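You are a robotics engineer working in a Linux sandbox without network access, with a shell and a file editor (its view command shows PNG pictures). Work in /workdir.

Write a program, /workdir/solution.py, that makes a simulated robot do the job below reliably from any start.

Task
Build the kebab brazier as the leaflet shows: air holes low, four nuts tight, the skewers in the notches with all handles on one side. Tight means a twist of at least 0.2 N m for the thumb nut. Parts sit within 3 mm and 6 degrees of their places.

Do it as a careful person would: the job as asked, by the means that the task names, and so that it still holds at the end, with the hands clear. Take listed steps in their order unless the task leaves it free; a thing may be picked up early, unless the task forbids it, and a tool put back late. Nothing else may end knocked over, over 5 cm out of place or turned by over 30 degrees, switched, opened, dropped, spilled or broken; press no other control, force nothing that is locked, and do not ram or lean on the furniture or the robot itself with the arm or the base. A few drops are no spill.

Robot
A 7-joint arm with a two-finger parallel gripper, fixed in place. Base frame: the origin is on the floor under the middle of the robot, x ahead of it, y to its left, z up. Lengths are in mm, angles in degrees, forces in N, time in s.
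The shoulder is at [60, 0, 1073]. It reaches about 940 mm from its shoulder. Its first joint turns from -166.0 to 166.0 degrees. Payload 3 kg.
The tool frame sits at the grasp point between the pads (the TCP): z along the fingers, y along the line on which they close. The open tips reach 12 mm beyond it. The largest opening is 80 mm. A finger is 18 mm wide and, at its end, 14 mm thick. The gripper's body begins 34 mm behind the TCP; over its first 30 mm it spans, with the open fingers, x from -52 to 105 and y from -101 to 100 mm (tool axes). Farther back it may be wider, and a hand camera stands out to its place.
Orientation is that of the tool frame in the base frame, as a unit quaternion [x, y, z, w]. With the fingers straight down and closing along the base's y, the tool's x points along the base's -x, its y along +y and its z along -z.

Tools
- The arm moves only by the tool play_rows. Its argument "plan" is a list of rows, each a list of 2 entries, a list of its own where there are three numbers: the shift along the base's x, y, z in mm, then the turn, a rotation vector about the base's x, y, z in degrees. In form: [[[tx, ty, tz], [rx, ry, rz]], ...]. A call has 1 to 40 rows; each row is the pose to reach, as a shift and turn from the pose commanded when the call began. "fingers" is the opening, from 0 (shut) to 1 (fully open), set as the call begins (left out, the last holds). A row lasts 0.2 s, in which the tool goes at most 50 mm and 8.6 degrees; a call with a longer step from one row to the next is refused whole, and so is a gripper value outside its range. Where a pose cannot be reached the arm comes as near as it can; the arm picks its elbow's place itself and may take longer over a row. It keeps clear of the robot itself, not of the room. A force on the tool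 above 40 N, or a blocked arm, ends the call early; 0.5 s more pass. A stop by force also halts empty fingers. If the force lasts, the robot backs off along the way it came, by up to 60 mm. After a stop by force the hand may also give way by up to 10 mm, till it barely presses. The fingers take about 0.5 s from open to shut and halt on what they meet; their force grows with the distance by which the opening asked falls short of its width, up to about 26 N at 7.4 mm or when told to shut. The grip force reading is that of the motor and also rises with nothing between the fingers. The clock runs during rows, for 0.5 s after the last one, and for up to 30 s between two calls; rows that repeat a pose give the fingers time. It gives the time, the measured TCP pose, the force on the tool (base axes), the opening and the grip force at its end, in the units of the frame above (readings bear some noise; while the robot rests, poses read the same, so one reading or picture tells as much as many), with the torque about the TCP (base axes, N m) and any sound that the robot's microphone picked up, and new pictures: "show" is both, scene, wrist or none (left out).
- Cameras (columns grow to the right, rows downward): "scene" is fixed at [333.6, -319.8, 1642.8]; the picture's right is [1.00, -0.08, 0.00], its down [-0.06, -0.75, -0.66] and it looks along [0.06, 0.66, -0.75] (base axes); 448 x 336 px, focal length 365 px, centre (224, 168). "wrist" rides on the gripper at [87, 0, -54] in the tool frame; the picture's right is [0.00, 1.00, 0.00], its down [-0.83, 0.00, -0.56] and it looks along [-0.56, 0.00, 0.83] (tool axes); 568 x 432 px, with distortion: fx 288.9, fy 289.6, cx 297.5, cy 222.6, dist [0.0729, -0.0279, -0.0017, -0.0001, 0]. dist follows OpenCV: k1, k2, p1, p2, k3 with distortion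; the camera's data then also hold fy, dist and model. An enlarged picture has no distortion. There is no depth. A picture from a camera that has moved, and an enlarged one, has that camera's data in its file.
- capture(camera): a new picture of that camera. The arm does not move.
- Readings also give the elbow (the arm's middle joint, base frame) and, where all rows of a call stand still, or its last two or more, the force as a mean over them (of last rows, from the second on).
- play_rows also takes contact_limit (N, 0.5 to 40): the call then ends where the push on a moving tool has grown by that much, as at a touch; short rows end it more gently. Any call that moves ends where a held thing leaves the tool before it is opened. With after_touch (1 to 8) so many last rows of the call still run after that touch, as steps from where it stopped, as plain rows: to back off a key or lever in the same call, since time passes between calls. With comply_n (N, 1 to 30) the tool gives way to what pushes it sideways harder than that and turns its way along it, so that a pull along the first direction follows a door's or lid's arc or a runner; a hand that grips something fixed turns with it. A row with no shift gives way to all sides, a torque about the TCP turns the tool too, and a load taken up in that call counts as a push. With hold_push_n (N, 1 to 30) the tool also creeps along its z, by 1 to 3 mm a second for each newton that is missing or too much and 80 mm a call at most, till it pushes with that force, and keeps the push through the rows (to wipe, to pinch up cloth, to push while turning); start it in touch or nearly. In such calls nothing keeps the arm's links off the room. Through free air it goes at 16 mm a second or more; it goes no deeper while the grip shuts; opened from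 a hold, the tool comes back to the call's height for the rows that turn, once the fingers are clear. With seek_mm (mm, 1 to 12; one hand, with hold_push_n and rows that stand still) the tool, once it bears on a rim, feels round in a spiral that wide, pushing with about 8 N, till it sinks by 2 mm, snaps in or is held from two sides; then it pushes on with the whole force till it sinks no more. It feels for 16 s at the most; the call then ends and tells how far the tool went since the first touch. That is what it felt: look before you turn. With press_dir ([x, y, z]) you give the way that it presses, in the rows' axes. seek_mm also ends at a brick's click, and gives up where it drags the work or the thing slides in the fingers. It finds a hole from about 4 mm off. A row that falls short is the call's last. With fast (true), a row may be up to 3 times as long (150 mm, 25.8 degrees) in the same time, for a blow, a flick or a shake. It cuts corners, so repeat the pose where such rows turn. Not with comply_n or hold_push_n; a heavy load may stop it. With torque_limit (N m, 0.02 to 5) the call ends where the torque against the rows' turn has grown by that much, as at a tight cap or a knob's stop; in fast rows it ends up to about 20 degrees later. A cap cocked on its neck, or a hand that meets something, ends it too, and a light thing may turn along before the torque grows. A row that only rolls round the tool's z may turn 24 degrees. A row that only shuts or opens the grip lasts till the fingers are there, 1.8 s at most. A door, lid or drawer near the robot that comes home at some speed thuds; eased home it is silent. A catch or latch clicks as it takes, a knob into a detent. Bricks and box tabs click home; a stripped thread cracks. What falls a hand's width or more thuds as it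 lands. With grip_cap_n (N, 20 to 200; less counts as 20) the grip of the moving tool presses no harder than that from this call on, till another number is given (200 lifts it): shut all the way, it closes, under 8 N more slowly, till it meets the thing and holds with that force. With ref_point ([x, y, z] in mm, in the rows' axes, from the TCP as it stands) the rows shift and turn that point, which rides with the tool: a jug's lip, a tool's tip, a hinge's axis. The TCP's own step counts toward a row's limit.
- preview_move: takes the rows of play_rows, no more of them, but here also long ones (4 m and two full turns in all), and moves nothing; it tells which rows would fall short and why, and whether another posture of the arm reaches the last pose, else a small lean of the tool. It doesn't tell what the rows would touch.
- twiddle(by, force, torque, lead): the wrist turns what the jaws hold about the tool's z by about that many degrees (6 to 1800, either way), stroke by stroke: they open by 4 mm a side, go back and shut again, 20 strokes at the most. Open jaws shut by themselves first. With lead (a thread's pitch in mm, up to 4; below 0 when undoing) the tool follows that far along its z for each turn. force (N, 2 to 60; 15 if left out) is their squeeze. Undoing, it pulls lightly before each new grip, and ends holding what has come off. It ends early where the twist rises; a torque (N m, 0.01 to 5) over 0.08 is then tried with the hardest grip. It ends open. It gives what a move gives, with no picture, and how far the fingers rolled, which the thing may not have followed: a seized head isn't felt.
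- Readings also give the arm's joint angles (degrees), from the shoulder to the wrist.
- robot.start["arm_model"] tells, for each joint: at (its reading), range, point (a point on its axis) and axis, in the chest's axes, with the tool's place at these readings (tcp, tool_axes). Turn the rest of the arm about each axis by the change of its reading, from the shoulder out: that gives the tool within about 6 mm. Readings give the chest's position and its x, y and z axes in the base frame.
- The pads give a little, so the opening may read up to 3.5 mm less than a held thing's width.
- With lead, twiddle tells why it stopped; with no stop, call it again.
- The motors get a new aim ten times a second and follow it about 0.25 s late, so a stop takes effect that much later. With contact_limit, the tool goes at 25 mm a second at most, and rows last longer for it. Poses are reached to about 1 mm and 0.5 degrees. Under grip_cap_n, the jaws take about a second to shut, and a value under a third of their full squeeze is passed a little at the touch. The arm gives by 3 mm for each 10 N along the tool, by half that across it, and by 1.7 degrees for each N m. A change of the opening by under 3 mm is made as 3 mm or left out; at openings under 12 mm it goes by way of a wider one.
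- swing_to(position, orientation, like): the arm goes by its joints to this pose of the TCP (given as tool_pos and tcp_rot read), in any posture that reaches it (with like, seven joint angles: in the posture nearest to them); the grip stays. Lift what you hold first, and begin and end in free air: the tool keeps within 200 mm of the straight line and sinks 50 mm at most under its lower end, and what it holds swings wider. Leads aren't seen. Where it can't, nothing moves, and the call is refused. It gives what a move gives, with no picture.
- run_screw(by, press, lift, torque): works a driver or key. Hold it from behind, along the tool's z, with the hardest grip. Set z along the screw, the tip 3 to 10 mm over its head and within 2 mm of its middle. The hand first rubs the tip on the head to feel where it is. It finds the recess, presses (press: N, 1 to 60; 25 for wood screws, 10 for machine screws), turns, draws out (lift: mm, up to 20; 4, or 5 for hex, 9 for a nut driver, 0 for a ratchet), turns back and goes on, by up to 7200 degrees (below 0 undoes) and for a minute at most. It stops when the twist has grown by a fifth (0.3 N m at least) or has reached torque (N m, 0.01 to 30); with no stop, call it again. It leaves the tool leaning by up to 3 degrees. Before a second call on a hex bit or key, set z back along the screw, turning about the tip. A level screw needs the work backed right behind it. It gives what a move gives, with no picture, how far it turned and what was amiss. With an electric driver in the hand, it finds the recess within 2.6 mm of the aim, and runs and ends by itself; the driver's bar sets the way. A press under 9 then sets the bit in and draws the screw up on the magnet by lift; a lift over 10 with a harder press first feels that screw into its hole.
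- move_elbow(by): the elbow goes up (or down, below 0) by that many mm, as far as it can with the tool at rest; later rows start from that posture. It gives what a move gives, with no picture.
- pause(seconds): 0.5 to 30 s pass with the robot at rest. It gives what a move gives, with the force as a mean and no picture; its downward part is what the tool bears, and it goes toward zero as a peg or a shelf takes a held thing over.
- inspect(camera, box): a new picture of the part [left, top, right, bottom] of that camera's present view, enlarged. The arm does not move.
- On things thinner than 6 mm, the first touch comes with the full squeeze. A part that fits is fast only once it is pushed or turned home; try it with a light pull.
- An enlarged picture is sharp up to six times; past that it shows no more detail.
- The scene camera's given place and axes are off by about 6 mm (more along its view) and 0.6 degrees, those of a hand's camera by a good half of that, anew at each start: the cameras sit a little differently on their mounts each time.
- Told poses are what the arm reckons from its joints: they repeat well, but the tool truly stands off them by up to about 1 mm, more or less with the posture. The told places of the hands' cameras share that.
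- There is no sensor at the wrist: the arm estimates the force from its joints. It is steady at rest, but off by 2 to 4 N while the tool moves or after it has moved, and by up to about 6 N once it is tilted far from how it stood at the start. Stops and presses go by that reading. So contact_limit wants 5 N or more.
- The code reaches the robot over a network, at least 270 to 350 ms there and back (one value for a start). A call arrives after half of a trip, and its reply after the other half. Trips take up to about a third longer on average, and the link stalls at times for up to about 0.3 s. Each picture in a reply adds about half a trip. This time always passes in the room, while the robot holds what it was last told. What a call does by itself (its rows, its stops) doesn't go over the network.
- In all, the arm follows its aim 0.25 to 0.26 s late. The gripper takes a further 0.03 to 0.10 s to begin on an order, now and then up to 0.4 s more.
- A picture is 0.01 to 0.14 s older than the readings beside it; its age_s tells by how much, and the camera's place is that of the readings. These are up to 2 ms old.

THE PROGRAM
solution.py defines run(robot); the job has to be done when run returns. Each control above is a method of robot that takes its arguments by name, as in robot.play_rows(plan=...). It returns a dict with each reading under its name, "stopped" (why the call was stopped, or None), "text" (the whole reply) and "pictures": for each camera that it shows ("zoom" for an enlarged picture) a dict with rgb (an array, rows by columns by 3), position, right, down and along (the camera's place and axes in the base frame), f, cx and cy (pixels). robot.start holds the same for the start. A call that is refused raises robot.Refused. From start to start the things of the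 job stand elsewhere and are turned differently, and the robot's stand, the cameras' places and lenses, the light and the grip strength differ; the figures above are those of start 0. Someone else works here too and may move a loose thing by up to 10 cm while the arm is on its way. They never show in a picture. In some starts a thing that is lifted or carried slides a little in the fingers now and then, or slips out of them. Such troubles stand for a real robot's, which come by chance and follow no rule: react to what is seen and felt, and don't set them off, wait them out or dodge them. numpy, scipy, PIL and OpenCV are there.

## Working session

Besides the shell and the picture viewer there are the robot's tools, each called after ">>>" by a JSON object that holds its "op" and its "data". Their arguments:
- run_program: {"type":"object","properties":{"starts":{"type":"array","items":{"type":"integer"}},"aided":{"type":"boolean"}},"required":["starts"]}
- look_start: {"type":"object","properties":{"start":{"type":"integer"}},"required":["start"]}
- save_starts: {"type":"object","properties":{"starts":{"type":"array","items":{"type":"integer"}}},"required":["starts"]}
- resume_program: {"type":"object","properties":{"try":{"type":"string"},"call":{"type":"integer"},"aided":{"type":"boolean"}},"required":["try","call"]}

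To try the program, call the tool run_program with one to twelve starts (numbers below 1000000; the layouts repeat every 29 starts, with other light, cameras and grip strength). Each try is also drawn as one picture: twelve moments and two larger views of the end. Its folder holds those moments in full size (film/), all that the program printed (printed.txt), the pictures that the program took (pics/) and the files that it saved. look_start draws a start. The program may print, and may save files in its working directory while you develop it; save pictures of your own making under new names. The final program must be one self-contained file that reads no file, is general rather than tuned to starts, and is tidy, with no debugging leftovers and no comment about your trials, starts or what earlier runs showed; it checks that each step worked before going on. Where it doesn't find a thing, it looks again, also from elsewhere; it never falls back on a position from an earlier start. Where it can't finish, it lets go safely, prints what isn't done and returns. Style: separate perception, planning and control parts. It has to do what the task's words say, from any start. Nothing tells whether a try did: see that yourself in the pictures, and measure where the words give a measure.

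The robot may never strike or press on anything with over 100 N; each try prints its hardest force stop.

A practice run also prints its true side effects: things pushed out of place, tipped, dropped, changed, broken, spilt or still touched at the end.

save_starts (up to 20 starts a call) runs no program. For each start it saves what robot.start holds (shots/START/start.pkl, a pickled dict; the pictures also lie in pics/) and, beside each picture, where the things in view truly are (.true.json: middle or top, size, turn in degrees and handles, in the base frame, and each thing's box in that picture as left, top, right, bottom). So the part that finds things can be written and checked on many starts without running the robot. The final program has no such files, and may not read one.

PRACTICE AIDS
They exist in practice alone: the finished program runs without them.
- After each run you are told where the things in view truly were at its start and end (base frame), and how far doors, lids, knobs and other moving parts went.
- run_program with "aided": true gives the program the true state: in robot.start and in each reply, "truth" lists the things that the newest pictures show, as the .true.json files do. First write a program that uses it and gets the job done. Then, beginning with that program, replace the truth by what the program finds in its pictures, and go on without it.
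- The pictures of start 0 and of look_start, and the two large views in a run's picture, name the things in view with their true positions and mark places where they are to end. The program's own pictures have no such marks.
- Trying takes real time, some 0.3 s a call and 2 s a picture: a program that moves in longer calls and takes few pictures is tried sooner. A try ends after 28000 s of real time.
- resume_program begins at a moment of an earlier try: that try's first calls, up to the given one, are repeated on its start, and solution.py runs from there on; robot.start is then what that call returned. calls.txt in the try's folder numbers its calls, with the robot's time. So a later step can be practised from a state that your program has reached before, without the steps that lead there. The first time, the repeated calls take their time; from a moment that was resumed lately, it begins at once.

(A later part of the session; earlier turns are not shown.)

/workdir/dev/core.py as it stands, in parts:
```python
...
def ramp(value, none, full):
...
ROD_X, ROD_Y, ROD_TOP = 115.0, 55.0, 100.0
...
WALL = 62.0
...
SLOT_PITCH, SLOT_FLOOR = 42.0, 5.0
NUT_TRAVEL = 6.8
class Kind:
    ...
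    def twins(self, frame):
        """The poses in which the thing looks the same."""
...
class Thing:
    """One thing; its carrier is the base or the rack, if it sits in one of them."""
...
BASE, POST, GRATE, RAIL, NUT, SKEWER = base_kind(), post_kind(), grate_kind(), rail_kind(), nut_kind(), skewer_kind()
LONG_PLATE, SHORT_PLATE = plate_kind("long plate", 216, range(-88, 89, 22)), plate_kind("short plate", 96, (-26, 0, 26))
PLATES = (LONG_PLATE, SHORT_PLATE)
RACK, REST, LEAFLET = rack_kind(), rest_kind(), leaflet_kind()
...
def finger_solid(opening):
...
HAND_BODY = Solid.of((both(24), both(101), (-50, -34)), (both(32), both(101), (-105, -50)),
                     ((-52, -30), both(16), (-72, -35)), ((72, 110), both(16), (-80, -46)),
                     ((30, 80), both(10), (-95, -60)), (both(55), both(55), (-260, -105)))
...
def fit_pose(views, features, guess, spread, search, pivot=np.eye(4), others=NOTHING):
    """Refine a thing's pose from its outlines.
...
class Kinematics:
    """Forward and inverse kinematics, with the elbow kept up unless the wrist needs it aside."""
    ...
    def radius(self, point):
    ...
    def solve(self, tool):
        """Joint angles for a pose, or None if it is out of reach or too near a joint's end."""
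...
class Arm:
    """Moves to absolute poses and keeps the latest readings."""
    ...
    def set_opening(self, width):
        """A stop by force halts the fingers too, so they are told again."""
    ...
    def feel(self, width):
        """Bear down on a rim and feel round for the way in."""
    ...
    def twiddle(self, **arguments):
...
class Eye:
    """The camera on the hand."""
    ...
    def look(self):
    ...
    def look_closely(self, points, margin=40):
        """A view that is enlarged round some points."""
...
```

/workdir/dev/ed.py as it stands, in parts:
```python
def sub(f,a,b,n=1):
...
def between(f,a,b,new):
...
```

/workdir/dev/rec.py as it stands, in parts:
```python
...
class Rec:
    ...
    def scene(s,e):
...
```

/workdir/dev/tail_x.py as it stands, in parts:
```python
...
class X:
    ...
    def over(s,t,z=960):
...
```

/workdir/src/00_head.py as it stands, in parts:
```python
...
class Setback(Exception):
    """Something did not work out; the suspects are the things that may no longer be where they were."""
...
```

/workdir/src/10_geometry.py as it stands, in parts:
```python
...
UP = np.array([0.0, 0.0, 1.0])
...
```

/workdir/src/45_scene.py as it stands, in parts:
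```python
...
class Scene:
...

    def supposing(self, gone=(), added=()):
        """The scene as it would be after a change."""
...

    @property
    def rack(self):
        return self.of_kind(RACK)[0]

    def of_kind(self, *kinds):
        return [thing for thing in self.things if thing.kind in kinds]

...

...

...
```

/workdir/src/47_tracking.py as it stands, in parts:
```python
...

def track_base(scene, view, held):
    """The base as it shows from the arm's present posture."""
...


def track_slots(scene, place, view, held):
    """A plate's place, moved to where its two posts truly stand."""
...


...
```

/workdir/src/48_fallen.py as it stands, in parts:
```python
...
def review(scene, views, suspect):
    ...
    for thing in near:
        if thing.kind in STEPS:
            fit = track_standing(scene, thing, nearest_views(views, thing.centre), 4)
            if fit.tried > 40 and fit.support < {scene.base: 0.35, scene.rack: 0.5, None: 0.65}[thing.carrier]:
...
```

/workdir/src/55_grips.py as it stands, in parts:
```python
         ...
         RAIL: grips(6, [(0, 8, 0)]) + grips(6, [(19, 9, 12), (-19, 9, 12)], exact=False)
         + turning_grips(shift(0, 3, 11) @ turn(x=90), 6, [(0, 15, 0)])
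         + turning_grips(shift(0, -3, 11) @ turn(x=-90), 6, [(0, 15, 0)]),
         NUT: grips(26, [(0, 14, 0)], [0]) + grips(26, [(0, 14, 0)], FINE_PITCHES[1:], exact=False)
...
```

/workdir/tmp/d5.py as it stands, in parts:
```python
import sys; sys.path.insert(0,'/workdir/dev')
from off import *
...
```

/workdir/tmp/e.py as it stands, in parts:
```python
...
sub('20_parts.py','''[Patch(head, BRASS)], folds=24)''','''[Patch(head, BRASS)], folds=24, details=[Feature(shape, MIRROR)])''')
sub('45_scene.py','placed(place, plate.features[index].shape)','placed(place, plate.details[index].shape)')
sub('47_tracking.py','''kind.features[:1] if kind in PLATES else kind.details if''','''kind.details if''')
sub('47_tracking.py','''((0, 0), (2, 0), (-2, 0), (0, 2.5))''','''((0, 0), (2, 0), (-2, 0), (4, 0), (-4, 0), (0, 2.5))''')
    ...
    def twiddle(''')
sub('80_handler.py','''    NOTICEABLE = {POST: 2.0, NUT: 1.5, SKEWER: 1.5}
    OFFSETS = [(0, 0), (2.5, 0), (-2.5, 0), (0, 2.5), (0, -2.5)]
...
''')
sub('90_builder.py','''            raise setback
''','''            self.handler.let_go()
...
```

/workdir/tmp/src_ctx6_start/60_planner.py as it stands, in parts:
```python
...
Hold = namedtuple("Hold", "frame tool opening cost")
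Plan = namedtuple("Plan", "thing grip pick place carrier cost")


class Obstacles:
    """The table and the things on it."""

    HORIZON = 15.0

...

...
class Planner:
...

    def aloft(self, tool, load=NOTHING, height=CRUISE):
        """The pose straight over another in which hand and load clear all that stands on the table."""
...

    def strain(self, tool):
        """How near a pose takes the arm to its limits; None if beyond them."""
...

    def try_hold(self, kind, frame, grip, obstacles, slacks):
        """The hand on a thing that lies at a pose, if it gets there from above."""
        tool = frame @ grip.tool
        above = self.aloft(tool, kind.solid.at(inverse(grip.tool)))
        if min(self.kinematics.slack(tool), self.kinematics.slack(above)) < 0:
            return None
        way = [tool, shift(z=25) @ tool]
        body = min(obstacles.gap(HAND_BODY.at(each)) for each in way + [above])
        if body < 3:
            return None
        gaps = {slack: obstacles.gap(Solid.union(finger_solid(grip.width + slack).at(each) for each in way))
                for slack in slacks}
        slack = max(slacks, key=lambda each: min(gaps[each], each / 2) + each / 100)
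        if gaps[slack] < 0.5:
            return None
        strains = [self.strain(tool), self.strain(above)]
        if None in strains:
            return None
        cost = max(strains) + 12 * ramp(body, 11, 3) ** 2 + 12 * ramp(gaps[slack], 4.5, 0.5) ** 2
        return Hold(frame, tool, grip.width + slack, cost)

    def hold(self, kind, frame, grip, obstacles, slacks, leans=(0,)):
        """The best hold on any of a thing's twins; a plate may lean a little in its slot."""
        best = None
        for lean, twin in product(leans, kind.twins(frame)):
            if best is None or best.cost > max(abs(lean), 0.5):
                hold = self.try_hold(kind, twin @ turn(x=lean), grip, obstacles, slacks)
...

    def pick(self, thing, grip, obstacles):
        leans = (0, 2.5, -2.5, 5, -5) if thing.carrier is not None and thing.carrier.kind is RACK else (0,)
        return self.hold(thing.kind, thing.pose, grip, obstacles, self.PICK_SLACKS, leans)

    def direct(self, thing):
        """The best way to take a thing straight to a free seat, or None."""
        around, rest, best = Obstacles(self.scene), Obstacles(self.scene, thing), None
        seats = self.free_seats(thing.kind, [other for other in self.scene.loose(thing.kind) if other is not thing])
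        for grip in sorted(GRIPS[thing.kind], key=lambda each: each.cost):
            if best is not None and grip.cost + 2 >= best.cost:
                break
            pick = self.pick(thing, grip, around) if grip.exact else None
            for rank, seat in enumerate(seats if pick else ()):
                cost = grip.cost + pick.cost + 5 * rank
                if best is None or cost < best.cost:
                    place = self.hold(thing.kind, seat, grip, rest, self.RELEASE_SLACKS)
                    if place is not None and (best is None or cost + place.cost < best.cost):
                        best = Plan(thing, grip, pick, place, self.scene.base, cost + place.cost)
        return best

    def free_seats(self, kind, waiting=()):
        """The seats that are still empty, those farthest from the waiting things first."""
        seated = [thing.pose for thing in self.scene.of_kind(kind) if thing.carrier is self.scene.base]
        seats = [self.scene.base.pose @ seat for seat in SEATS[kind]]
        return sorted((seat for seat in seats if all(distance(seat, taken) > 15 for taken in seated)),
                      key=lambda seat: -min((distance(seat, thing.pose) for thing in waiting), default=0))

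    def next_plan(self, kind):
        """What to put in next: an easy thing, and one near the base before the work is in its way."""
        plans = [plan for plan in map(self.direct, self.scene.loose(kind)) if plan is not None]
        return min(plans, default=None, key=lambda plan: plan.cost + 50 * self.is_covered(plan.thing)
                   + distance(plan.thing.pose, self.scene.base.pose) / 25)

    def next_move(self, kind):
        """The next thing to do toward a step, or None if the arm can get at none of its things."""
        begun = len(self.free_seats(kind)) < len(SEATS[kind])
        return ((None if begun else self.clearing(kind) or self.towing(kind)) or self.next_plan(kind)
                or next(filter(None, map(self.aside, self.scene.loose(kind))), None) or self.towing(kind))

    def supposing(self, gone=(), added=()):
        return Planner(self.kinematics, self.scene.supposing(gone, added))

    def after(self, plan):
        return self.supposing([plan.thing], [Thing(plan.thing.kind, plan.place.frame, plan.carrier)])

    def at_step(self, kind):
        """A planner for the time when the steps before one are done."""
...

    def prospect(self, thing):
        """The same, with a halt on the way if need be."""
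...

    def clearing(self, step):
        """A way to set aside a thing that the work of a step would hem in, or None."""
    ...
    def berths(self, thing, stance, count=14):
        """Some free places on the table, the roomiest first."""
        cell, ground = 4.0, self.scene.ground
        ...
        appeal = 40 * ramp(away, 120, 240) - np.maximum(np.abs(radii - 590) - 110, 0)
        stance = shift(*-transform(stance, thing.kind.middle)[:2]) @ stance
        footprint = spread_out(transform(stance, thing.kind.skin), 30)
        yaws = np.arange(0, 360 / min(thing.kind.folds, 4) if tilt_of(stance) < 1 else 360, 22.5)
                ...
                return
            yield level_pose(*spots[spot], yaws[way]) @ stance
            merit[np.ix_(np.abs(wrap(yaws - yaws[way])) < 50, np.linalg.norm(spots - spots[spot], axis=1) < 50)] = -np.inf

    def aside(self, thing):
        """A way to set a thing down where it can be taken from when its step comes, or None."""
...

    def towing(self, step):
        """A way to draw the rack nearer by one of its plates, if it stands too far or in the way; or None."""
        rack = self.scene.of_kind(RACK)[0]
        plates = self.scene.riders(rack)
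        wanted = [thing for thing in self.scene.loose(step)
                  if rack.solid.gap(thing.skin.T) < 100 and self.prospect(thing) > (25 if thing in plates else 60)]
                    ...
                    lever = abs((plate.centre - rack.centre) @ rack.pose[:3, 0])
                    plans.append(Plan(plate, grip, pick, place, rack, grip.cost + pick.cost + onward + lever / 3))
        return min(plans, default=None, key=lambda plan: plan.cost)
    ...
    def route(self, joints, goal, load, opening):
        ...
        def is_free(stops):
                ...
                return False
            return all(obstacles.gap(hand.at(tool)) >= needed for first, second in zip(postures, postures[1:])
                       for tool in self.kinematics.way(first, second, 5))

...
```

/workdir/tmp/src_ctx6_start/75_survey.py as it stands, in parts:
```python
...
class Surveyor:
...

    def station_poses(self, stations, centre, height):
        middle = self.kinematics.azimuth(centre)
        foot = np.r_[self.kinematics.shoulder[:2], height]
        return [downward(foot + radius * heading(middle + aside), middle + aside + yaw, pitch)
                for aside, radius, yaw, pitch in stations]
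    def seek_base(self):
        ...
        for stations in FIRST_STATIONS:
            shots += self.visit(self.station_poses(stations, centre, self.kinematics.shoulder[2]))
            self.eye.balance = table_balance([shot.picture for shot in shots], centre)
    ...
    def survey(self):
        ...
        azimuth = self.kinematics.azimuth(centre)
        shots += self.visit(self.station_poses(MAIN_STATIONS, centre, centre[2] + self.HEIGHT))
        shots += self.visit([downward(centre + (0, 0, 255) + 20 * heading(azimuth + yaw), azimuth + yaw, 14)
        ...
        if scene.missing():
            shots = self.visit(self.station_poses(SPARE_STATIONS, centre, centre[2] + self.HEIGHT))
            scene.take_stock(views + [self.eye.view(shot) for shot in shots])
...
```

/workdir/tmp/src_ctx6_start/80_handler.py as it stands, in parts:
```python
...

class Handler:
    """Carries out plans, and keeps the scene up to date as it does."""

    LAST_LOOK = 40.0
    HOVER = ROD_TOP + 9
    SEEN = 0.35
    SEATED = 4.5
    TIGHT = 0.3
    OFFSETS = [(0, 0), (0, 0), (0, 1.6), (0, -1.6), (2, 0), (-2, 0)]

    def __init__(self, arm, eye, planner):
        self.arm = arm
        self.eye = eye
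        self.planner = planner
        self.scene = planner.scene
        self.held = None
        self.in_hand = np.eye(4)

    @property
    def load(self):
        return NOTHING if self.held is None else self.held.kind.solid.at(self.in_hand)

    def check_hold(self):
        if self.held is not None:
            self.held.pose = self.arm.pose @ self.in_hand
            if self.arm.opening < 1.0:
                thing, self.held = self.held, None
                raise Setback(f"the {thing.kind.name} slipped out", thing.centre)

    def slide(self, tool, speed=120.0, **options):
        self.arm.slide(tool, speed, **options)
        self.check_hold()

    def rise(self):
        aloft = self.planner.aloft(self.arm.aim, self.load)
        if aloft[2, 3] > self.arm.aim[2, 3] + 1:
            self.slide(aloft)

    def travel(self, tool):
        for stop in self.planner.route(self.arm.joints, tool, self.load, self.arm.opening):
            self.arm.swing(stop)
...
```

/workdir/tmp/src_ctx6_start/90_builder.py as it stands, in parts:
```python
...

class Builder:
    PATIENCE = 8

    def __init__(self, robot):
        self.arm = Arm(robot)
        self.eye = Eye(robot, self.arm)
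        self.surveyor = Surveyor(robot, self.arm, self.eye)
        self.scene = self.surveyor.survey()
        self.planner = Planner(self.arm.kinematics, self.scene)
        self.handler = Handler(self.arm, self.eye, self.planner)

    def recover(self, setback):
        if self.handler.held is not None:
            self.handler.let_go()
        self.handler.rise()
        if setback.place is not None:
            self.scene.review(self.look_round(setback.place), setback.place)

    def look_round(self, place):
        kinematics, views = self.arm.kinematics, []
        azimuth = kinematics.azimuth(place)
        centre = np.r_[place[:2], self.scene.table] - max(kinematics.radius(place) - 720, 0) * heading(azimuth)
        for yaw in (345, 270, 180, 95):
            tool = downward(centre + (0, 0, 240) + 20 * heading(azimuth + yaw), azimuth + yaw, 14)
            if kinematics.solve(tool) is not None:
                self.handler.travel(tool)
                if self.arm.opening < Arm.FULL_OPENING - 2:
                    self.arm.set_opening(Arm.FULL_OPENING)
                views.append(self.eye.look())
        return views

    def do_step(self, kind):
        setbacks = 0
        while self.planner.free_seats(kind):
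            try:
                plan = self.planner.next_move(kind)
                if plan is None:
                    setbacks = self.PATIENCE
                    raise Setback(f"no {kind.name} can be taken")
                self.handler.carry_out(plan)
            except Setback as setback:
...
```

```bash
cd /workdir; python3 - <<'E'
import sys; sys.path.insert(0,'/workdir/dev')
from ed import *
sub('55_grips.py','''         + turning_grips(shift(0, 3, 11) @ turn(x=90), 6, [(0, 15, 0)])
         + turning_grips(shift(0, -3, 11) @ turn(x=-90), 6, [(0, 15, 0)]),''','''         + turning_grips(shift(0, 3, 11) @ turn(x=90), 6, [(0, 16, 0)]),''')
sub('45_scene.py','''    def of_kind(self''','''    @property
    def top(self):
        """How high over the table the parts reach."""
        return max(np.max(thing.solid.corners(), axis=(0, 1))[2] for thing in self.of_kind(BASE, *STEPS)) - self.table

    def of_kind(self''')
sub('48_fallen.py','''        if thing.kind in STEPS:
            fit =''','''        if thing.kind in STEPS and (thing.carrier is not scene.base or thing.kind is suspect.kind):
            fit =''')
sub('60_planner.py','''Plan = namedtuple("Plan", "thing grip pick place carrier cost")
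''','''Plan = namedtuple("Plan", "action thing grip pick place outcome cost")
SEAT, PARK, TURN, TOW, TIGHTEN = "seat", "park", "turn", "tow", "tighten"
APPROACH = 40.0


def backed(tool, length):
    """Where the hand comes from on its way to a grip: from above, or along its fingers if it leans far over."""
    back = UP if lean_of(tool) < 47 else -tool[:3, 2]
    return pose(length * unit(back - (back @ tool[:3, 1]) * tool[:3, 1])) @ tool
''')
between('60_planner.py','    def aloft(self','    def strain','''    def aloft(self, tool, load=NOTHING):
        """The pose straight over another in which hand and load clear all that stands on the table."""
        solid = (HAND_BODY + finger_solid(40) + load).at(tool)
        return shift(z=self.scene.table + max(self.CRUISE, self.scene.top + 15) - lowest(solid)) @ tool

    def is_handy(self, tool):
        """Whether a pose is worth trying at all."""
        return (lean_of(tool) < 92 and roll_of(tool) < 42 and self.kinematics.slack(tool) > 0
                and lowest(HAND_BODY.at(tool)) > self.scene.table + 3)

''')
between('60_planner.py','    def try_hold(self','    def hold(self','''    def try_hold(self, kind, frame, grip, obstacles, slacks):
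        """The hand on a thing that lies at a pose, if it gets there and away again."""
        tool = frame @ grip.tool
        if not self.is_handy(tool):
            return None
        ready = backed(tool, APPROACH)
        body = obstacles.gap(Solid.union(HAND_BODY.at(each) for each in (tool, backed(tool, 25), shift(z=60) @ ready)))
        if body < 3:
            return None
        way = [tool, backed(tool, 25), shift(z=30) @ ready]
        gaps = {slack: obstacles.gap(Solid.union(finger_solid(grip.width + slack).at(each) for each in way))
                for slack in slacks}
        slack = max(slacks, key=lambda each: min(gaps[each], each / 2) + each / 100)
        if gaps[slack] < 0.5 - grip.sink:
            return None
        load = kind.solid.at(inverse(grip.tool))
        tops = [self.aloft(each, load) for each in ([tool] if is_under(tool, ready) else [tool, ready])]
        body = min(body, *(obstacles.gap(HAND_BODY.at(top)) for top in tops))
        strains = [self.strain(each) for each in [tool] + tops] if body >= 3 else [None]
        if None in strains:
            return None
        cost = (max(strains) + 12 * ramp(body, 11, 3) ** 2 + 12 * ramp(gaps[slack], 4.5, 0.5) ** 2
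                + 6 * ramp(lean_of(tool), 47, 90) + roll_of(tool) / 10)
        return Hold(frame, tool, grip.width + slack, cost)

''')
sub('60_planner.py','''

class Obstacles:''','''

def is_under(first, second):
    return np.linalg.norm((first - second)[:2, 3]) < 2


class Obstacles:''')
between('60_planner.py','    def pick(self','    def supposing(self','''    def pick(self, thing, grip, obstacles):
        """The best hold on a thing as it lies. The jaws square up a rail on its side, and a skewer by its blade."""
        frame, roll = thing.pose, np.degrees(np.arctan2(thing.pose[2, 1], thing.pose[2, 2]))
        if thing.kind is RAIL and abs(roll) > 90:
            frame = frame @ about((0, 7 * np.sign(roll), 3), turn(x=90 * np.sign(roll) - roll))
        slotted = thing.carrier is not None and thing.carrier.kind is RACK and tilt_of(frame) < 12
        hold = self.hold(thing.kind, frame, grip, obstacles, self.PICK_SLACKS, (0, 2.5, -2.5, 5, -5) if slotted else (0,))
        doubt = (8 * sum(grip is failed for failed in thing.failed_grips)
                 + 30 * (thing.kind is SKEWER and thing.fallen and grip.width > 10))
        return hold and hold._replace(cost=hold.cost + doubt)

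    def direct(self, thing):
        """The best way to take a thing straight to a free seat, or None."""
        around, rest, best = Obstacles(self.scene), Obstacles(self.scene, thing), None
        seats = self.free_seats(thing.kind, [other for other in self.scene.loose(thing.kind) if other is not thing])
        for grip in sorted(GRIPS[thing.kind], key=lambda each: each.cost):
            if best is not None and grip.cost + 2 >= best.cost:
                break
            pick = self.pick(thing, grip, around) if grip.exact else None
            for rank, seat in enumerate(seats if pick else ()):
                cost = grip.cost + pick.cost + 5 * rank
                if best is None or cost < best.cost:
                    place = self.hold(thing.kind, seat, grip, rest, self.RELEASE_SLACKS)
                    if place is not None and (best is None or cost + place.cost < best.cost):
                        outcome = Thing(thing.kind, place.frame, self.scene.base)
                        best = Plan(SEAT, thing, grip, pick, place, outcome, cost + place.cost)
        return best

    def free_seats(self, kind, waiting=()):
        """The seats that are still empty, those farthest from the waiting things first."""
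        return sorted(self.scene.vacant(kind),
                      key=lambda seat: -min((distance(seat, thing.pose) for thing in waiting), default=0))

    def slack_nuts(self):
        return [nut for nut in self.scene.of_kind(NUT) if nut.carrier is self.scene.base and not nut.tight]

    def is_open(self, step):
        return bool(self.scene.vacant(step) or step is NUT and self.slack_nuts())

    def next_move(self, step):
        """The next thing to do toward a step, or None if the arm can get at none of its things."""
        begun = len(self.scene.vacant(step)) < len(SEATS[step])
        return (first(map(self.tightening, self.slack_nuts())) or self.tidying(step)
                or not begun and (self.clearing(step) or self.towing(step)) or self.seating(step)
                or first(map(self.aside, self.scene.loose(step))) or self.towing(step) or self.unblocking(step))

    def seating(self, step):
        """What to put in next: an easy thing, and one near the base before the work is in its way."""
        return min(filter(None, map(self.direct, self.scene.loose(step))), default=None,
                   key=lambda plan: plan.cost + 50 * self.is_covered(plan.thing)
                   + distance(plan.thing.pose, self.scene.base.pose) / 25)

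    def tightening(self, nut):
        hold = self.hold(NUT, nut.pose, GRIPS[NUT][0], Obstacles(self.scene, nut), self.RELEASE_SLACKS)
        return hold and Plan(TIGHTEN, nut, GRIPS[NUT][0], hold, hold, nut, hold.cost)

    def tidying(self, step):
        """A way to take up what has fallen: a thing of this step, or any that lies on the work."""
        strays = [thing for thing in self.scene.loose(*STEPS)
                  if thing.fallen and thing.kind is step or self.scene.is_over_base(thing)]
        return first(thing.kind is step and self.direct(thing) or self.aside(thing) for thing in strays)

    def unblocking(self, step):
        """A way to set aside what keeps the hand from a thing of a step."""
        return first(self.aside(other) for thing, other in product(self.scene.loose(step), self.scene.loose(*STEPS))
                     if other is not thing and other.solid.gap(thing.skin.T) < 110
                     and self.supposing([other]).prospect(thing) < np.inf)

''')
between('60_planner.py','    def after(self','    def at_step','')
between('60_planner.py','    def prospect(self','    def clearing','''    def prospect(self, thing, rank=np.inf):
        """The same, with halts below a rank on the way if need be."""
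        cost = self.outlook(thing)
        plan = self.aside(thing, rank) if cost == np.inf and (thing.fallen or thing.carrier is None) else None
        return cost if plan is None else plan.cost + self.HANDLING

''')
sub('60_planner.py','''        """Some free places on the table, the roomiest first."""''','''        """Some free spots on the table for a thing in a stance, the roomiest first."""''')
sub('60_planner.py','''        stance = shift(*-transform(stance, thing.kind.middle)[:2]) @ stance
''','')
sub('60_planner.py','''            yield level_pose(*spots[spot], yaws[way]) @ stance
''','''            yield level_pose(*spots[spot], yaws[way])
''')
between('60_planner.py','    def aside(self','    def towing','''    def sites(self, thing, stop):
        """The spots for a halt, the most promising first."""
        rack = self.scene.rack
        if stop.site is TABLE:
            return self.berths(thing, stop.release)
        if stop.site is SLOT:
            room = (RACK.size[0] - np.ptp(transform(stop.release, thing.kind.skin)[:, 0])) / 2 - 5
            spots = [level_pose(x, SLOT_PITCH * slot, SLOT_FLOOR, yaw)
                     for x, slot, yaw in product(spaced(-room, room, 45) if room > 5 else [0], (-1, 0, 1), (0, 180))]
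        else:
            spots = [level_pose(x, 0, RACK.size[2], yaw) for x, yaw in product((-80, -50, 50, 80), (90, 270))]
        others = Obstacles(self.scene, thing, rack)
        spots = [spot for spot in (rack.pose @ spot for spot in spots)
                 if others.gap(thing.kind.solid.at(spot @ stop.release), with_table=False) > 8]
        return sorted(spots, key=lambda spot: self.kinematics.radius(spot[:3, 3]))

    def aside(self, thing, rank=np.inf):
        """A way to set a thing down, turned over if need be, that brings it nearer to its seat; or None."""
        around = Obstacles(self.scene)
        picks = [(grip, self.pick(thing, grip, around)) for grip in GRIPS[thing.kind]]
        picks = sorted(((grip, pick) for grip, pick in picks if pick), key=lambda entry: entry[0].cost + entry[1].cost)
        return first(self.halting(thing, picks, stop) for stop in HALTS[thing.kind] if picks and stop.rank < rank)

    def halting(self, thing, picks, stop):
        """The best way to one kind of halt with one of some picks, or None."""
        kind, rest, best = thing.kind, Obstacles(self.scene, thing), None
        plain = stop is HALTS[kind][0] and stop.site is TABLE
        for spot in self.sites(thing, stop):
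            usable = [(grip, pick) for grip, pick in picks
                      if any(self.is_handy(twin @ grip.tool) for twin in kind.twins(spot @ stop.release))][:12]
            places = [(grip, pick, self.hold(kind, spot @ stop.release, grip, rest, self.RELEASE_SLACKS))
                      for grip, pick in usable]
            ways = [(grip.cost + pick.cost + place.cost, grip, pick, place) for grip, pick, place in places if place]
            cost, grip, pick, place = min(ways, default=(np.inf, None, None, None), key=lambda way: way[0])
            if cost < (np.inf if best is None else best.cost):
                outcome = Thing(kind, place.frame if plain else spot @ stop.rest,
                                self.scene.rack if stop.site is SLOT else None)
                outcome.fallen = not plain
                onward = self.supposing([thing], [outcome]).prospect(outcome, stop.rank)
                if cost + onward < (np.inf if best is None else best.cost):
                    best = Plan(PARK if plain else TURN, thing, grip, pick, place, outcome, cost + onward)
                    if cost + onward < usable[0][0].cost + usable[0][1].cost + (6 if plain else 20 + 30 * stop.rank):
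                        break
        return best

''')
sub('60_planner.py','''        rack = self.scene.of_kind(RACK)[0]
        plates = self.scene.riders(rack)
''','''        rack = self.scene.rack
        plates = [plate for plate in self.scene.riders(rack) if tilt_of(plate.pose) < 12]
''')
sub('60_planner.py','''                    plans.append(Plan(plate, grip, pick, place, rack, grip.cost + pick.cost + onward + lever / 3))''',
'''                    plans.append(Plan(TOW, plate, grip, pick, place, riders[plate],
                                      grip.cost + pick.cost + onward + lever / 3))''')
sub('60_planner.py','''def backed(tool''','''def first(options):
    return next(filter(None, options), None)


def backed(tool''')
sub('60_planner.py','''def is_under(first, second):
    return np.linalg.norm((first - second)[:2, 3]) < 2''','''def is_under(lower, upper):
    return np.linalg.norm((upper - lower)[:2, 3]) < 2''')
sub('60_planner.py','''            return all(obstacles.gap(hand.at(tool)) >= needed for first, second in zip(postures, postures[1:])
                       for tool in self.kinematics.way(first, second, 5))''','''            return all(obstacles.gap(hand.at(tool)) >= needed for before, after in zip(postures, postures[1:])
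                       for tool in self.kinematics.way(before, after, 5))''')
between('80_handler.py','class Handler',None,'''class Handler:
    """Carries out plans, and keeps the scene up to date as it does."""

    HOVER = ROD_TOP + 9
    SEEN = 0.35
    SEATED = 4.5
    OFFSETS = [(0, 0), (0, 0), (0, 1.6), (0, -1.6), (2, 0), (-2, 0)]
    SLOT_OFFSETS = [(0, across) for across in (0, 0, 1.4, -1.4, 2.8, -2.8, 4.2, -4.2)]
    TWISTS = (0.3, 0.3, 0.3, 0.3, 0.25, 0.22)

    def __init__(self, arm, eye, planner):
        self.arm = arm
        self.eye = eye
        self.planner = planner
        self.scene = planner.scene
        self.held = None
        self.in_hand = np.eye(4)

    @property
    def load(self):
        return NOTHING if self.held is None else self.held.kind.solid.at(self.in_hand)

    def check_hold(self):
        if self.held is not None:
            self.held.pose = self.arm.pose @ self.in_hand
            if self.arm.opening < 1.0:
                thing, self.held = self.held, None
                thing.fallen = True
                raise Setback(f"the {thing.kind.name} slipped out", thing)

    def slide(self, tool, speed=120.0, **options):
        self.arm.slide(tool, speed, **options)
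        self.check_hold()

    def rise(self):
        if self.planner.aloft(self.arm.aim, self.load)[2, 3] > self.arm.aim[2, 3] + 1:
            if self.held is None and not is_under(self.arm.aim, backed(self.arm.aim, APPROACH)):
                self.slide(backed(self.arm.aim, APPROACH), 60)
            self.slide(self.planner.aloft(self.arm.aim, self.load))

    def travel(self, tool):
        for stop in self.planner.route(self.arm.joints, tool, self.load, self.arm.opening):
            self.arm.swing(stop)
            self.check_hold()
            if self.arm.stopped:
                raise Setback("the arm was stopped on its way")

    def sight(self, thing, search, least=SEEN):
        """Update a thing's pose from a new picture; gives how well it shows."""
        fit = track_standing(self.scene, thing, [self.eye.look()], search)
        if fit.support < max(least, self.SEEN) or fit.count < 15:
            raise Setback(f"the {thing.kind.name} is not where it was", thing)
        self.scene.move(thing, fit.pose)
        return fit.support

    def reach(self, plan):
        """Bring the open fingers round a thing; gives the pose that they are to have there."""
        thing, grip = plan.thing, plan.grip
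        on_thing = inverse(thing.pose) @ plan.pick.tool
        self.travel(self.planner.aloft(backed(plan.pick.tool, APPROACH), thing.kind.solid.at(inverse(grip.tool))))
        support = self.sight(thing, 7)
        self.slide(backed(thing.pose @ on_thing, APPROACH), opening=plan.pick.opening)
        self.sight(thing, 3, 0 if thing.failed_grips else 0.8 * support)
        tool = plan.pick.tool if plan.action is TIGHTEN else thing.pose @ on_thing
        self.slide(backed(tool, APPROACH - 10))
        self.slide(backed(tool, -grip.sink), 40, contact_limit=8)
        if distance(self.arm.pose, tool) > 4:
            raise Setback(f"the hand did not get round the {thing.kind.name}", thing)
        if self.arm.stopped and not grip.sink:
            self.slide(backed(self.arm.aim, 1.5))
        return tool

    def grasp(self, plan):
        tool, width = self.reach(plan), plan.grip.width
        self.arm.set_opening(0)
        if not max(0.6 * width - 0.5, width - 6) < self.arm.opening < width + 2.5:
            self.arm.set_opening(plan.pick.opening)
            raise Setback(f"the fingers did not close on the {plan.thing.kind.name}", plan.thing)
        miss = transform(inverse(self.arm.pose), tool[:3, 3])
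        self.in_hand = shift(miss[0], 0, miss[2]) @ inverse(plan.grip.tool)

    def lift(self, thing):
        self.scene.things.remove(thing)
        self.held, thing.carrier = thing, None
        self.slide(shift(z=22) @ self.arm.aim, 40)
        self.rise()

    def watch_load(self):
        """Take note of how the held thing lies between the pads; gives by how many degrees it has swung."""
        kind, corners = self.held.kind, np.vstack(self.load.corners())
        if kind is SKEWER:
            return 0.0
        if kind in (GRATE, RAIL) or self.arm.opening > 40:
            view = self.eye.look()
        else:
            view = self.eye.look_closely(transform(self.arm.pose, corners[corners[:, 0] > -15] if kind in PLATES else corners))
        fit = track_held(self.scene, self.held, view, self.arm.pose)
        if fit.support < 0.55 or fit.count < 15:
            return 0.0
        before, self.in_hand = self.in_hand, inverse(self.arm.pose) @ fit.pose
        self.check_hold()
        return rotation_between(before, self.in_hand)[1]

    def watch_carrier(self, carrier, view):
        """Where the base or the rack seems to stand from here."""
        fit = track_carrier(self.scene, carrier, view, self.load.at(self.arm.pose))
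        if fit.tried > 60 and fit.support < 0.2:
            raise Setback(f"the {carrier.kind.name} is not where it was", carrier)
        if fit.count < 40 or fit.support < 0.6:
            return carrier.pose
        if distance(fit.pose, carrier.pose) > 1.8 or angle(fit.pose, carrier.pose) > 0.6:
            self.scene.move(carrier, fit.pose)
        return fit.pose

    def hover(self, place, offset):
        """Hold the thing just over a place, moved along and across it; gives the tool's pose down there."""
        tool = place @ inverse(self.in_hand)
        tool = pose(offset[0] * np.cross(UP, place[:3, 1]) + offset[1] * place[:3, 1]) @ tool
        self.slide(shift(z=self.scene.table + self.HOVER - lowest(self.load.at(tool))) @ tool)
        return tool

    def lower(self, tool, push):
        """Go down till the held thing meets something; gives how far over the goal that was."""
        self.slide(shift(z=-2.5) @ tool, 30, contact_limit=push)
        return self.arm.pose[2, 3] - tool[2, 3]

    def enter(self, tool):
        """Start a plate into its posts. An end that catches only swings it, too lightly to be felt."""
        self.lower(shift(z=WALL - 7) @ tool, 6)
        return self.watch_load()

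    def urge(self, tool, reach):
        """Go on from a touch short of a seat; tells whether the thing got there."""
        if self.held.kind not in (POST, RAIL, NUT):
            return self.lower(tool, 11) < reach
        for _ in range(2):
            start = self.arm.pose[2, 3]
            self.arm.feel(3)
            self.check_hold()
            if self.arm.pose[2, 3] - tool[2, 3] < reach or self.arm.pose[2, 3] > start - 2:
                break
        return self.arm.pose[2, 3] - tool[2, 3] < reach

    def insert(self, place, carrier):
        """Lower the held thing to a place, feeling about for the way in."""
        kind, seating, along = self.held.kind, carrier is self.scene.base, 0.0
        reach = NUT_TRAVEL + 3 if seating and kind is NUT else self.SEATED
        for offset in np.array(self.OFFSETS if seating else self.SLOT_OFFSETS if carrier else [(0, 0)]):
            self.hover(place, offset + (along, 0))
            self.watch_load()
            tool = self.hover(place, offset + (along, 0))
            swing = self.enter(tool) if seating and kind in PLATES else 0.0
            if abs(swing) > 2.5:
                along = -np.sign(swing * tool[:3, 1] @ place[:3, 1])
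            elif self.lower(tool, 6) < reach or seating and self.urge(tool, reach):
                return
            self.slide(shift(z=self.scene.table + self.HOVER - lowest(self.load.at(self.arm.aim))) @ self.arm.aim)
        raise Setback(f"the {kind.name} does not go in", *filter(None, [carrier]))

    def deliver(self, hold, carrier):
        thing, place = self.held, hold.frame
        self.travel(self.planner.aloft(hold.tool, self.load))
        if carrier is not None:
            on_carrier, view = inverse(carrier.pose) @ place, self.eye.look()
            place = self.watch_carrier(carrier, view) @ on_carrier
            if thing.kind in PLATES and carrier is self.scene.base:
                place = track_slots(self.scene, place, view, self.load.at(self.arm.pose))
        self.insert(place, carrier)
        self.release(hold.opening)
        thing.pose = pose(thing.pose[:3, 3], place[:3, :3]) if thing.kind is NUT else place
        thing.carrier = carrier

    def release(self, opening):
        self.scene.things.append(self.held)
        self.held = None
        self.arm.set_opening(opening)

    def let_go(self):
        """Set the held thing down on whatever lies under it."""
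        self.lower(shift(z=self.scene.table - lowest(self.load.at(self.arm.aim))) @ self.arm.aim, 8)
        self.release(self.arm.opening + 12)

    def inspect(self, thing):
        """Check that a thing has stayed where it was let go of."""
        fit = track_standing(self.scene, thing, [self.eye.look()], 6 if thing.kind is SKEWER else 4)
        if fit.support < self.SEEN:
            raise Setback(f"the {thing.kind.name} did not stay in place", thing)
        if thing.carrier is None:
            thing.pose = fit.pose
        elif thing.kind in (GRATE, SKEWER) and distance(fit.pose, thing.pose) > 2.2:
            thing.pose, thing.carrier = fit.pose, None
            raise Setback(f"the {thing.kind.name} lies off its place")

    def transfer(self, plan):
        thing, origin = plan.thing, plan.thing.carrier
        self.grasp(plan)
        self.lift(thing)
        try:
            self.deliver(plan.place, plan.outcome.carrier)
        except Setback as setback:
            if self.held is not None:
                setback.suspects += (thing,)
                self.deliver(plan.pick, origin)
            raise
        self.rise()
        if plan.action is TURN:
            thing.pose = plan.outcome.pose
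        else:
            thing.fallen = False
            self.inspect(thing)

    def tow(self, plan):
        self.grasp(plan)
        start = self.arm.pose
        self.slide(pose((plan.place.tool - plan.pick.tool)[:3, 3]) @ self.arm.aim, 20, contact_limit=20)
        self.scene.move(self.scene.rack, pose((self.arm.pose - start)[:3, 3] * (1, 1, 0)) @ self.scene.rack.pose)
        self.arm.set_opening(plan.place.opening)
        self.rise()

    def tighten(self, plan):
        """Screw a nut down till the twist rises; last with less twist, in case the jaws slip before that."""
        nut = plan.thing
        self.reach(plan)
        seat = min(SEATS[NUT], key=lambda each: distance(self.scene.base.pose @ each, nut.pose))
        lowest_grip = (self.scene.base.pose @ seat @ plan.grip.tool)[2, 3] + 1
        for twist in self.TWISTS:
            self.arm.twiddle(by=1800, lead=1, torque=twist)
            if "torque" in (self.arm.stopped or ""):
                nut.tight = True
                break
            self.slide(downward((*plan.pick.tool[:2, 3], max(self.arm.pose[2, 3], lowest_grip)), yaw_of(self.arm.pose)), 40)
        nut.pose = self.scene.base.pose @ seat
        self.rise()
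        if not nut.tight:
            raise Setback("a nut does not come tight", nut)
        self.inspect(nut)

    def carry_out(self, plan):
        try:
            {TOW: self.tow, TIGHTEN: self.tighten}.get(plan.action, self.transfer)(plan)
        except Setback:
            plan.thing.failed_grips.append(plan.grip)
            raise
''')
between('47_tracking.py','def track_base','def track_slots','''def track_carrier(scene, carrier, view, held):
    """The base or the rack as it shows from the arm's present posture."""
    return fit_pose([view], carrier.kind.features, carrier.pose, (1, 1, 0, 0, 0, 0.3), 3,
                    others=scene.solid(carrier) + held)


''')
between('90_builder.py','class Builder',None,'''class Builder:
    """Works through the leaflet's steps, and looks into whatever goes wrong."""

    PATIENCE = 10
    MOST_MOVES = 40

    def __init__(self, robot):
        self.arm = Arm(robot)
        self.eye = Eye(robot, self.arm)
        self.surveyor = Surveyor(robot, self.arm, self.eye)
        self.scene = self.surveyor.survey()
        self.planner = Planner(self.arm.kinematics, self.scene)
        self.handler = Handler(self.arm, self.eye, self.planner)
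        self.suspects = []

    def look_from(self, tools):
        views = []
        for tool in tools:
            tool = max(tool, self.planner.aloft(tool), key=lambda each: each[2, 3])
            if self.arm.kinematics.solve(tool) is not None:
                self.handler.travel(tool)
                if self.arm.opening < Arm.FULL_OPENING - 2:
                    self.arm.set_opening(Arm.FULL_OPENING)
                views.append(self.eye.look())
        return views

    def look_round(self, place):
        azimuth = self.arm.kinematics.azimuth(place)
        centre = np.r_[place[:2], self.scene.table] - max(self.arm.kinematics.radius(place) - 720, 0) * heading(azimuth)
        return self.look_from(downward(centre + (0, 0, 240) + 20 * heading(azimuth + yaw), azimuth + yaw, 14)
                              for yaw in (345, 270, 180, 95))

    def look_into(self, suspect):
        """Find a thing anew: where it was, else anywhere on the table."""
        review(self.scene, self.look_round(suspect.centre), suspect)
        if self.scene.lost:
            centre = self.scene.base.pose[:3, 3]
            views = self.look_from(self.surveyor.station_poses(MAIN_STATIONS + SPARE_STATIONS, centre))
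            for thing in seek_lost(self.scene, views, centre, 750):
                review(self.scene, self.look_round(thing.centre), thing)

    def clear_hand(self):
        if self.handler.held is not None:
            self.suspects.append(self.handler.held)
            self.handler.let_go()
        self.handler.rise()

    def advance(self, step):
        """Make one move toward the end of a step."""
        self.clear_hand()
        while self.suspects:
            self.look_into(self.suspects[0])
            self.suspects = [thing for thing in self.suspects if thing is not self.suspects[0]]
        if self.planner.is_open(step):
            plan = self.planner.next_move(step)
            if plan is None:
                raise Setback(f"no {step.name} can be taken", *self.scene.loose(step), *self.scene.lost)
            self.handler.carry_out(plan)
            if plan.action is TURN:
                self.suspects.append(plan.thing)

    def do_step(self, step):
        setbacks = 0
        for _ in range(self.MOST_MOVES):
            if not self.suspects and not self.planner.is_open(step):
                return
            try:
                self.advance(step)
            except Setback as setback:
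                self.note(setback)
                setbacks += 1
                if setbacks > self.PATIENCE:
                    raise
        raise Setback(f"the {step.name} takes too many moves")

    def note(self, setback):
        self.suspects += setback.suspects

    def build(self):
        for step in STEPS:
            self.do_step(step)


def run(robot):
    try:
        Builder(robot).build()
    except Setback as setback:
        print("Not done:", setback)
''')
sub('75_survey.py','''    def station_poses(self, stations, centre, height):
        middle = self.kinematics.azimuth(centre)
        foot = np.r_[self.kinematics.shoulder[:2], height]
''','''    def station_poses(self, stations, centre):
        middle = self.kinematics.azimuth(centre)
        foot = np.r_[self.kinematics.shoulder[:2], centre[2] + self.HEIGHT]
''')
sub('75_survey.py','self.station_poses(stations, centre, self.kinematics.shoulder[2])','self.station_poses(stations, np.r_[centre[:2], self.kinematics.shoulder[2] - self.HEIGHT])')
sub('75_survey.py','MAIN_STATIONS, centre, centre[2] + self.HEIGHT)','MAIN_STATIONS, centre)')
sub('75_survey.py','SPARE_STATIONS, centre, centre[2] + self.HEIGHT)','SPARE_STATIONS, centre)')
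E
python3 dev/build.py
cat > tmp/p1.py <<'E'
import sys; sys.path.insert(0,'/workdir/dev')
from off import *
KINDS={k.name:k for k in list(STOCK)+[LONG_PLATE,SHORT_PLATE]}
def mkscene(s):
    c,b,B,T,st=pickle.load(open(f'/workdir/tmp/scene{s}.pkl','rb'))
    sc=Scene(B); rack=None
    for n,p in T[1:]:
        sc.things.append(Thing(KINDS[n],p,rack if 'plate' in n else None))
        if n=='rack': rack=sc.things[-1]
    feet=np.vstack([t.skin for t in sc.things]); sc.ground=cv2.convexHull(np.float32(feet[feet[:,2]<sc.table+12,:2]))[:,0]
    return sc,st
def gd(g): return '(x%d y%d r%d p%d)'%(g.tool[0,3],round(yaw_of(g.tool)),round(np.degrees(np.arcsin(g.tool[2,1]))),round(np.degrees(np.arcsin(g.tool[2,0]))))
def pitch(t): return round(np.degrees(np.arctan2(t[2,0],-t[2,2])))
def pd(p): return '%s %s w%d p%d r%d>p%d r%d t%d c%.0f'%(p.action,p.thing.kind.name,p.grip.width,pitch(p.pick.tool),roll_of(p.pick.tool),pitch(p.place.tool),roll_of(p.place.tool),tilt_of(p.place.frame),p.cost)
def after(pl,p):
    if p.action is TOW: pl.scene.move(pl.scene.rack,p.place.frame@inverse(p.pick.frame)@pl.scene.rack.pose); return pl
    p.outcome.tight=True
    return pl.supposing([p.thing],[p.outcome])
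def simulate(sc,k,steps=STEPS):
    pl=Planner(k,sc); out=[]; bad=[]
    for i,kind in enumerate(steps):
        o=[]
        for it in range(30):
            if not pl.is_open(kind): break
            p=pl.next_move(kind)
            if p is None:
                o.append('NONE %s'%[transform(inverse(sc.base.pose),t.pose[:3,3]).round().tolist()+[int(k.radius(t.centre))] for t in pl.scene.loose(kind)]); bad+=pl.scene.loose(kind)
                pl=pl.supposing(pl.scene.loose(kind),[Thing(kind,x,sc.base) for x in pl.free_seats(kind)]); break
            pl=after(pl,p)
            if p.action is not SEAT or p.cost>20: o.append(pd(p))
        if o: out.append(kind.name[:5]+': '+', '.join(o))
    return out,bad
if __name__=='__main__':
  for s in sys.argv[1:]:
    sc,st=mkscene(s); t0=time.time(); out,bad=simulate(sc,Kinematics(st))
    print(s,'%.0fs'%(time.time()-t0),' | '.join(out),flush=True)
E
(time dev/par.sh tmp/d5.py) 2>&1 | awk '{print $1,$2,$3,$0~/\[\]/?"ok":$0}' | tr '\n' ';'; time dev/par.sh tmp/p1.py
```

```text
built 2301 lines
0 z 739.6 ok;1 z 740.6 ok;2 z 740.4 ok;3 z 740.3 ok;4 z 740.2 ok;5 z 739.6 ok;6 z 740.7 ok;7 z 740.3 ok;8 z 740.5 ok;9 z 740.0 ok;10 z 740.0 ok;11 z 739.8 ok;12 z 740.4 ok;13 z 739.7 ok;14 z 739.8 ok;15 z 739.5 ok;16 z 740.1 ok;17 z 740.5 ok;18 z 740.2 ok;19 z 740.6 ok;   ;real 2m35.869s  real	2m35.869s;user 5m7.399s  user	5m7.399s;sys 0m1.425s  sys	0m1.425s;0 2s 
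1 3s 
2 6s rail: park nut w26 p13 r0>p13 r0 t0 c3
3 2s 
4 18s post: park skewer w16 p-21 r0>p-19 r0 t1 c22 | nut: park nut w26 p13 r0>p13 r0 t0 c3, park nut w26 p13 r0>p13 r0 t0 c3
5 9s rail: park nut w26 p13 r0>p13 r0 t0 c3 | skewe: seat skewer w5 p-8 r0>p-6 r0 t0 c24
6 10s nut: park nut w26 p-13 r0>p-13 r0 t0 c3 | skewe: seat skewer w5 p-15 r0>p-13 r0 t0 c27
7 2s 
8 8s long : park nut w26 p-13 r0>p-13 r0 t0 c3 | nut: park nut w26 p-13 r0>p-13 r0 t0 c3
9 7s nut: park nut w26 p13 r0>p13 r0 t0 c3 | skewe: seat skewer w5 p-23 r0>p-21 r0 t0 c33
10 3s 
11 12s long : tow long plate w3 p0 r2>p0 r2 t2 c15 | nut: park nut w26 p-21 r0>p-21 r0 t0 c5
12 10s post: park skewer w16 p0 r0>p-2 r0 t1 c10, seat post w22 p-17 r0>p-17 r0 t0 c21 | skewe: seat skewer w5 p8 r0>p6 r0 t0 c24
13 4s 
14 6s rail: park nut w26 p-6 r0>p-6 r0 t0 c4
15 6s long : tow long plate w3 p0 r5>p0 r5 t4 c34
16 4s 
17 8s rail: park nut w26 p6 r0>p6 r0 t0 c1
18 52s post: park skewer w16 p21 r0>p23 r0 t1 c23, park post w31 p26 r0>p26 r0 t0 c39 | long : tow long plate w3 p-13 r0>p-13 r0 t0 c17 | nut: park nut w26 p-13 r0>p-13 r0 t0 c3 | skewe: seat skewer w5 p0 r0>p0 r0 t0 c28
19 3s post: park nut w26 p0 r0>p0 r0 t0 c0
real	1m48.343s
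user	2m56.088s
sys	0m0.185s
```

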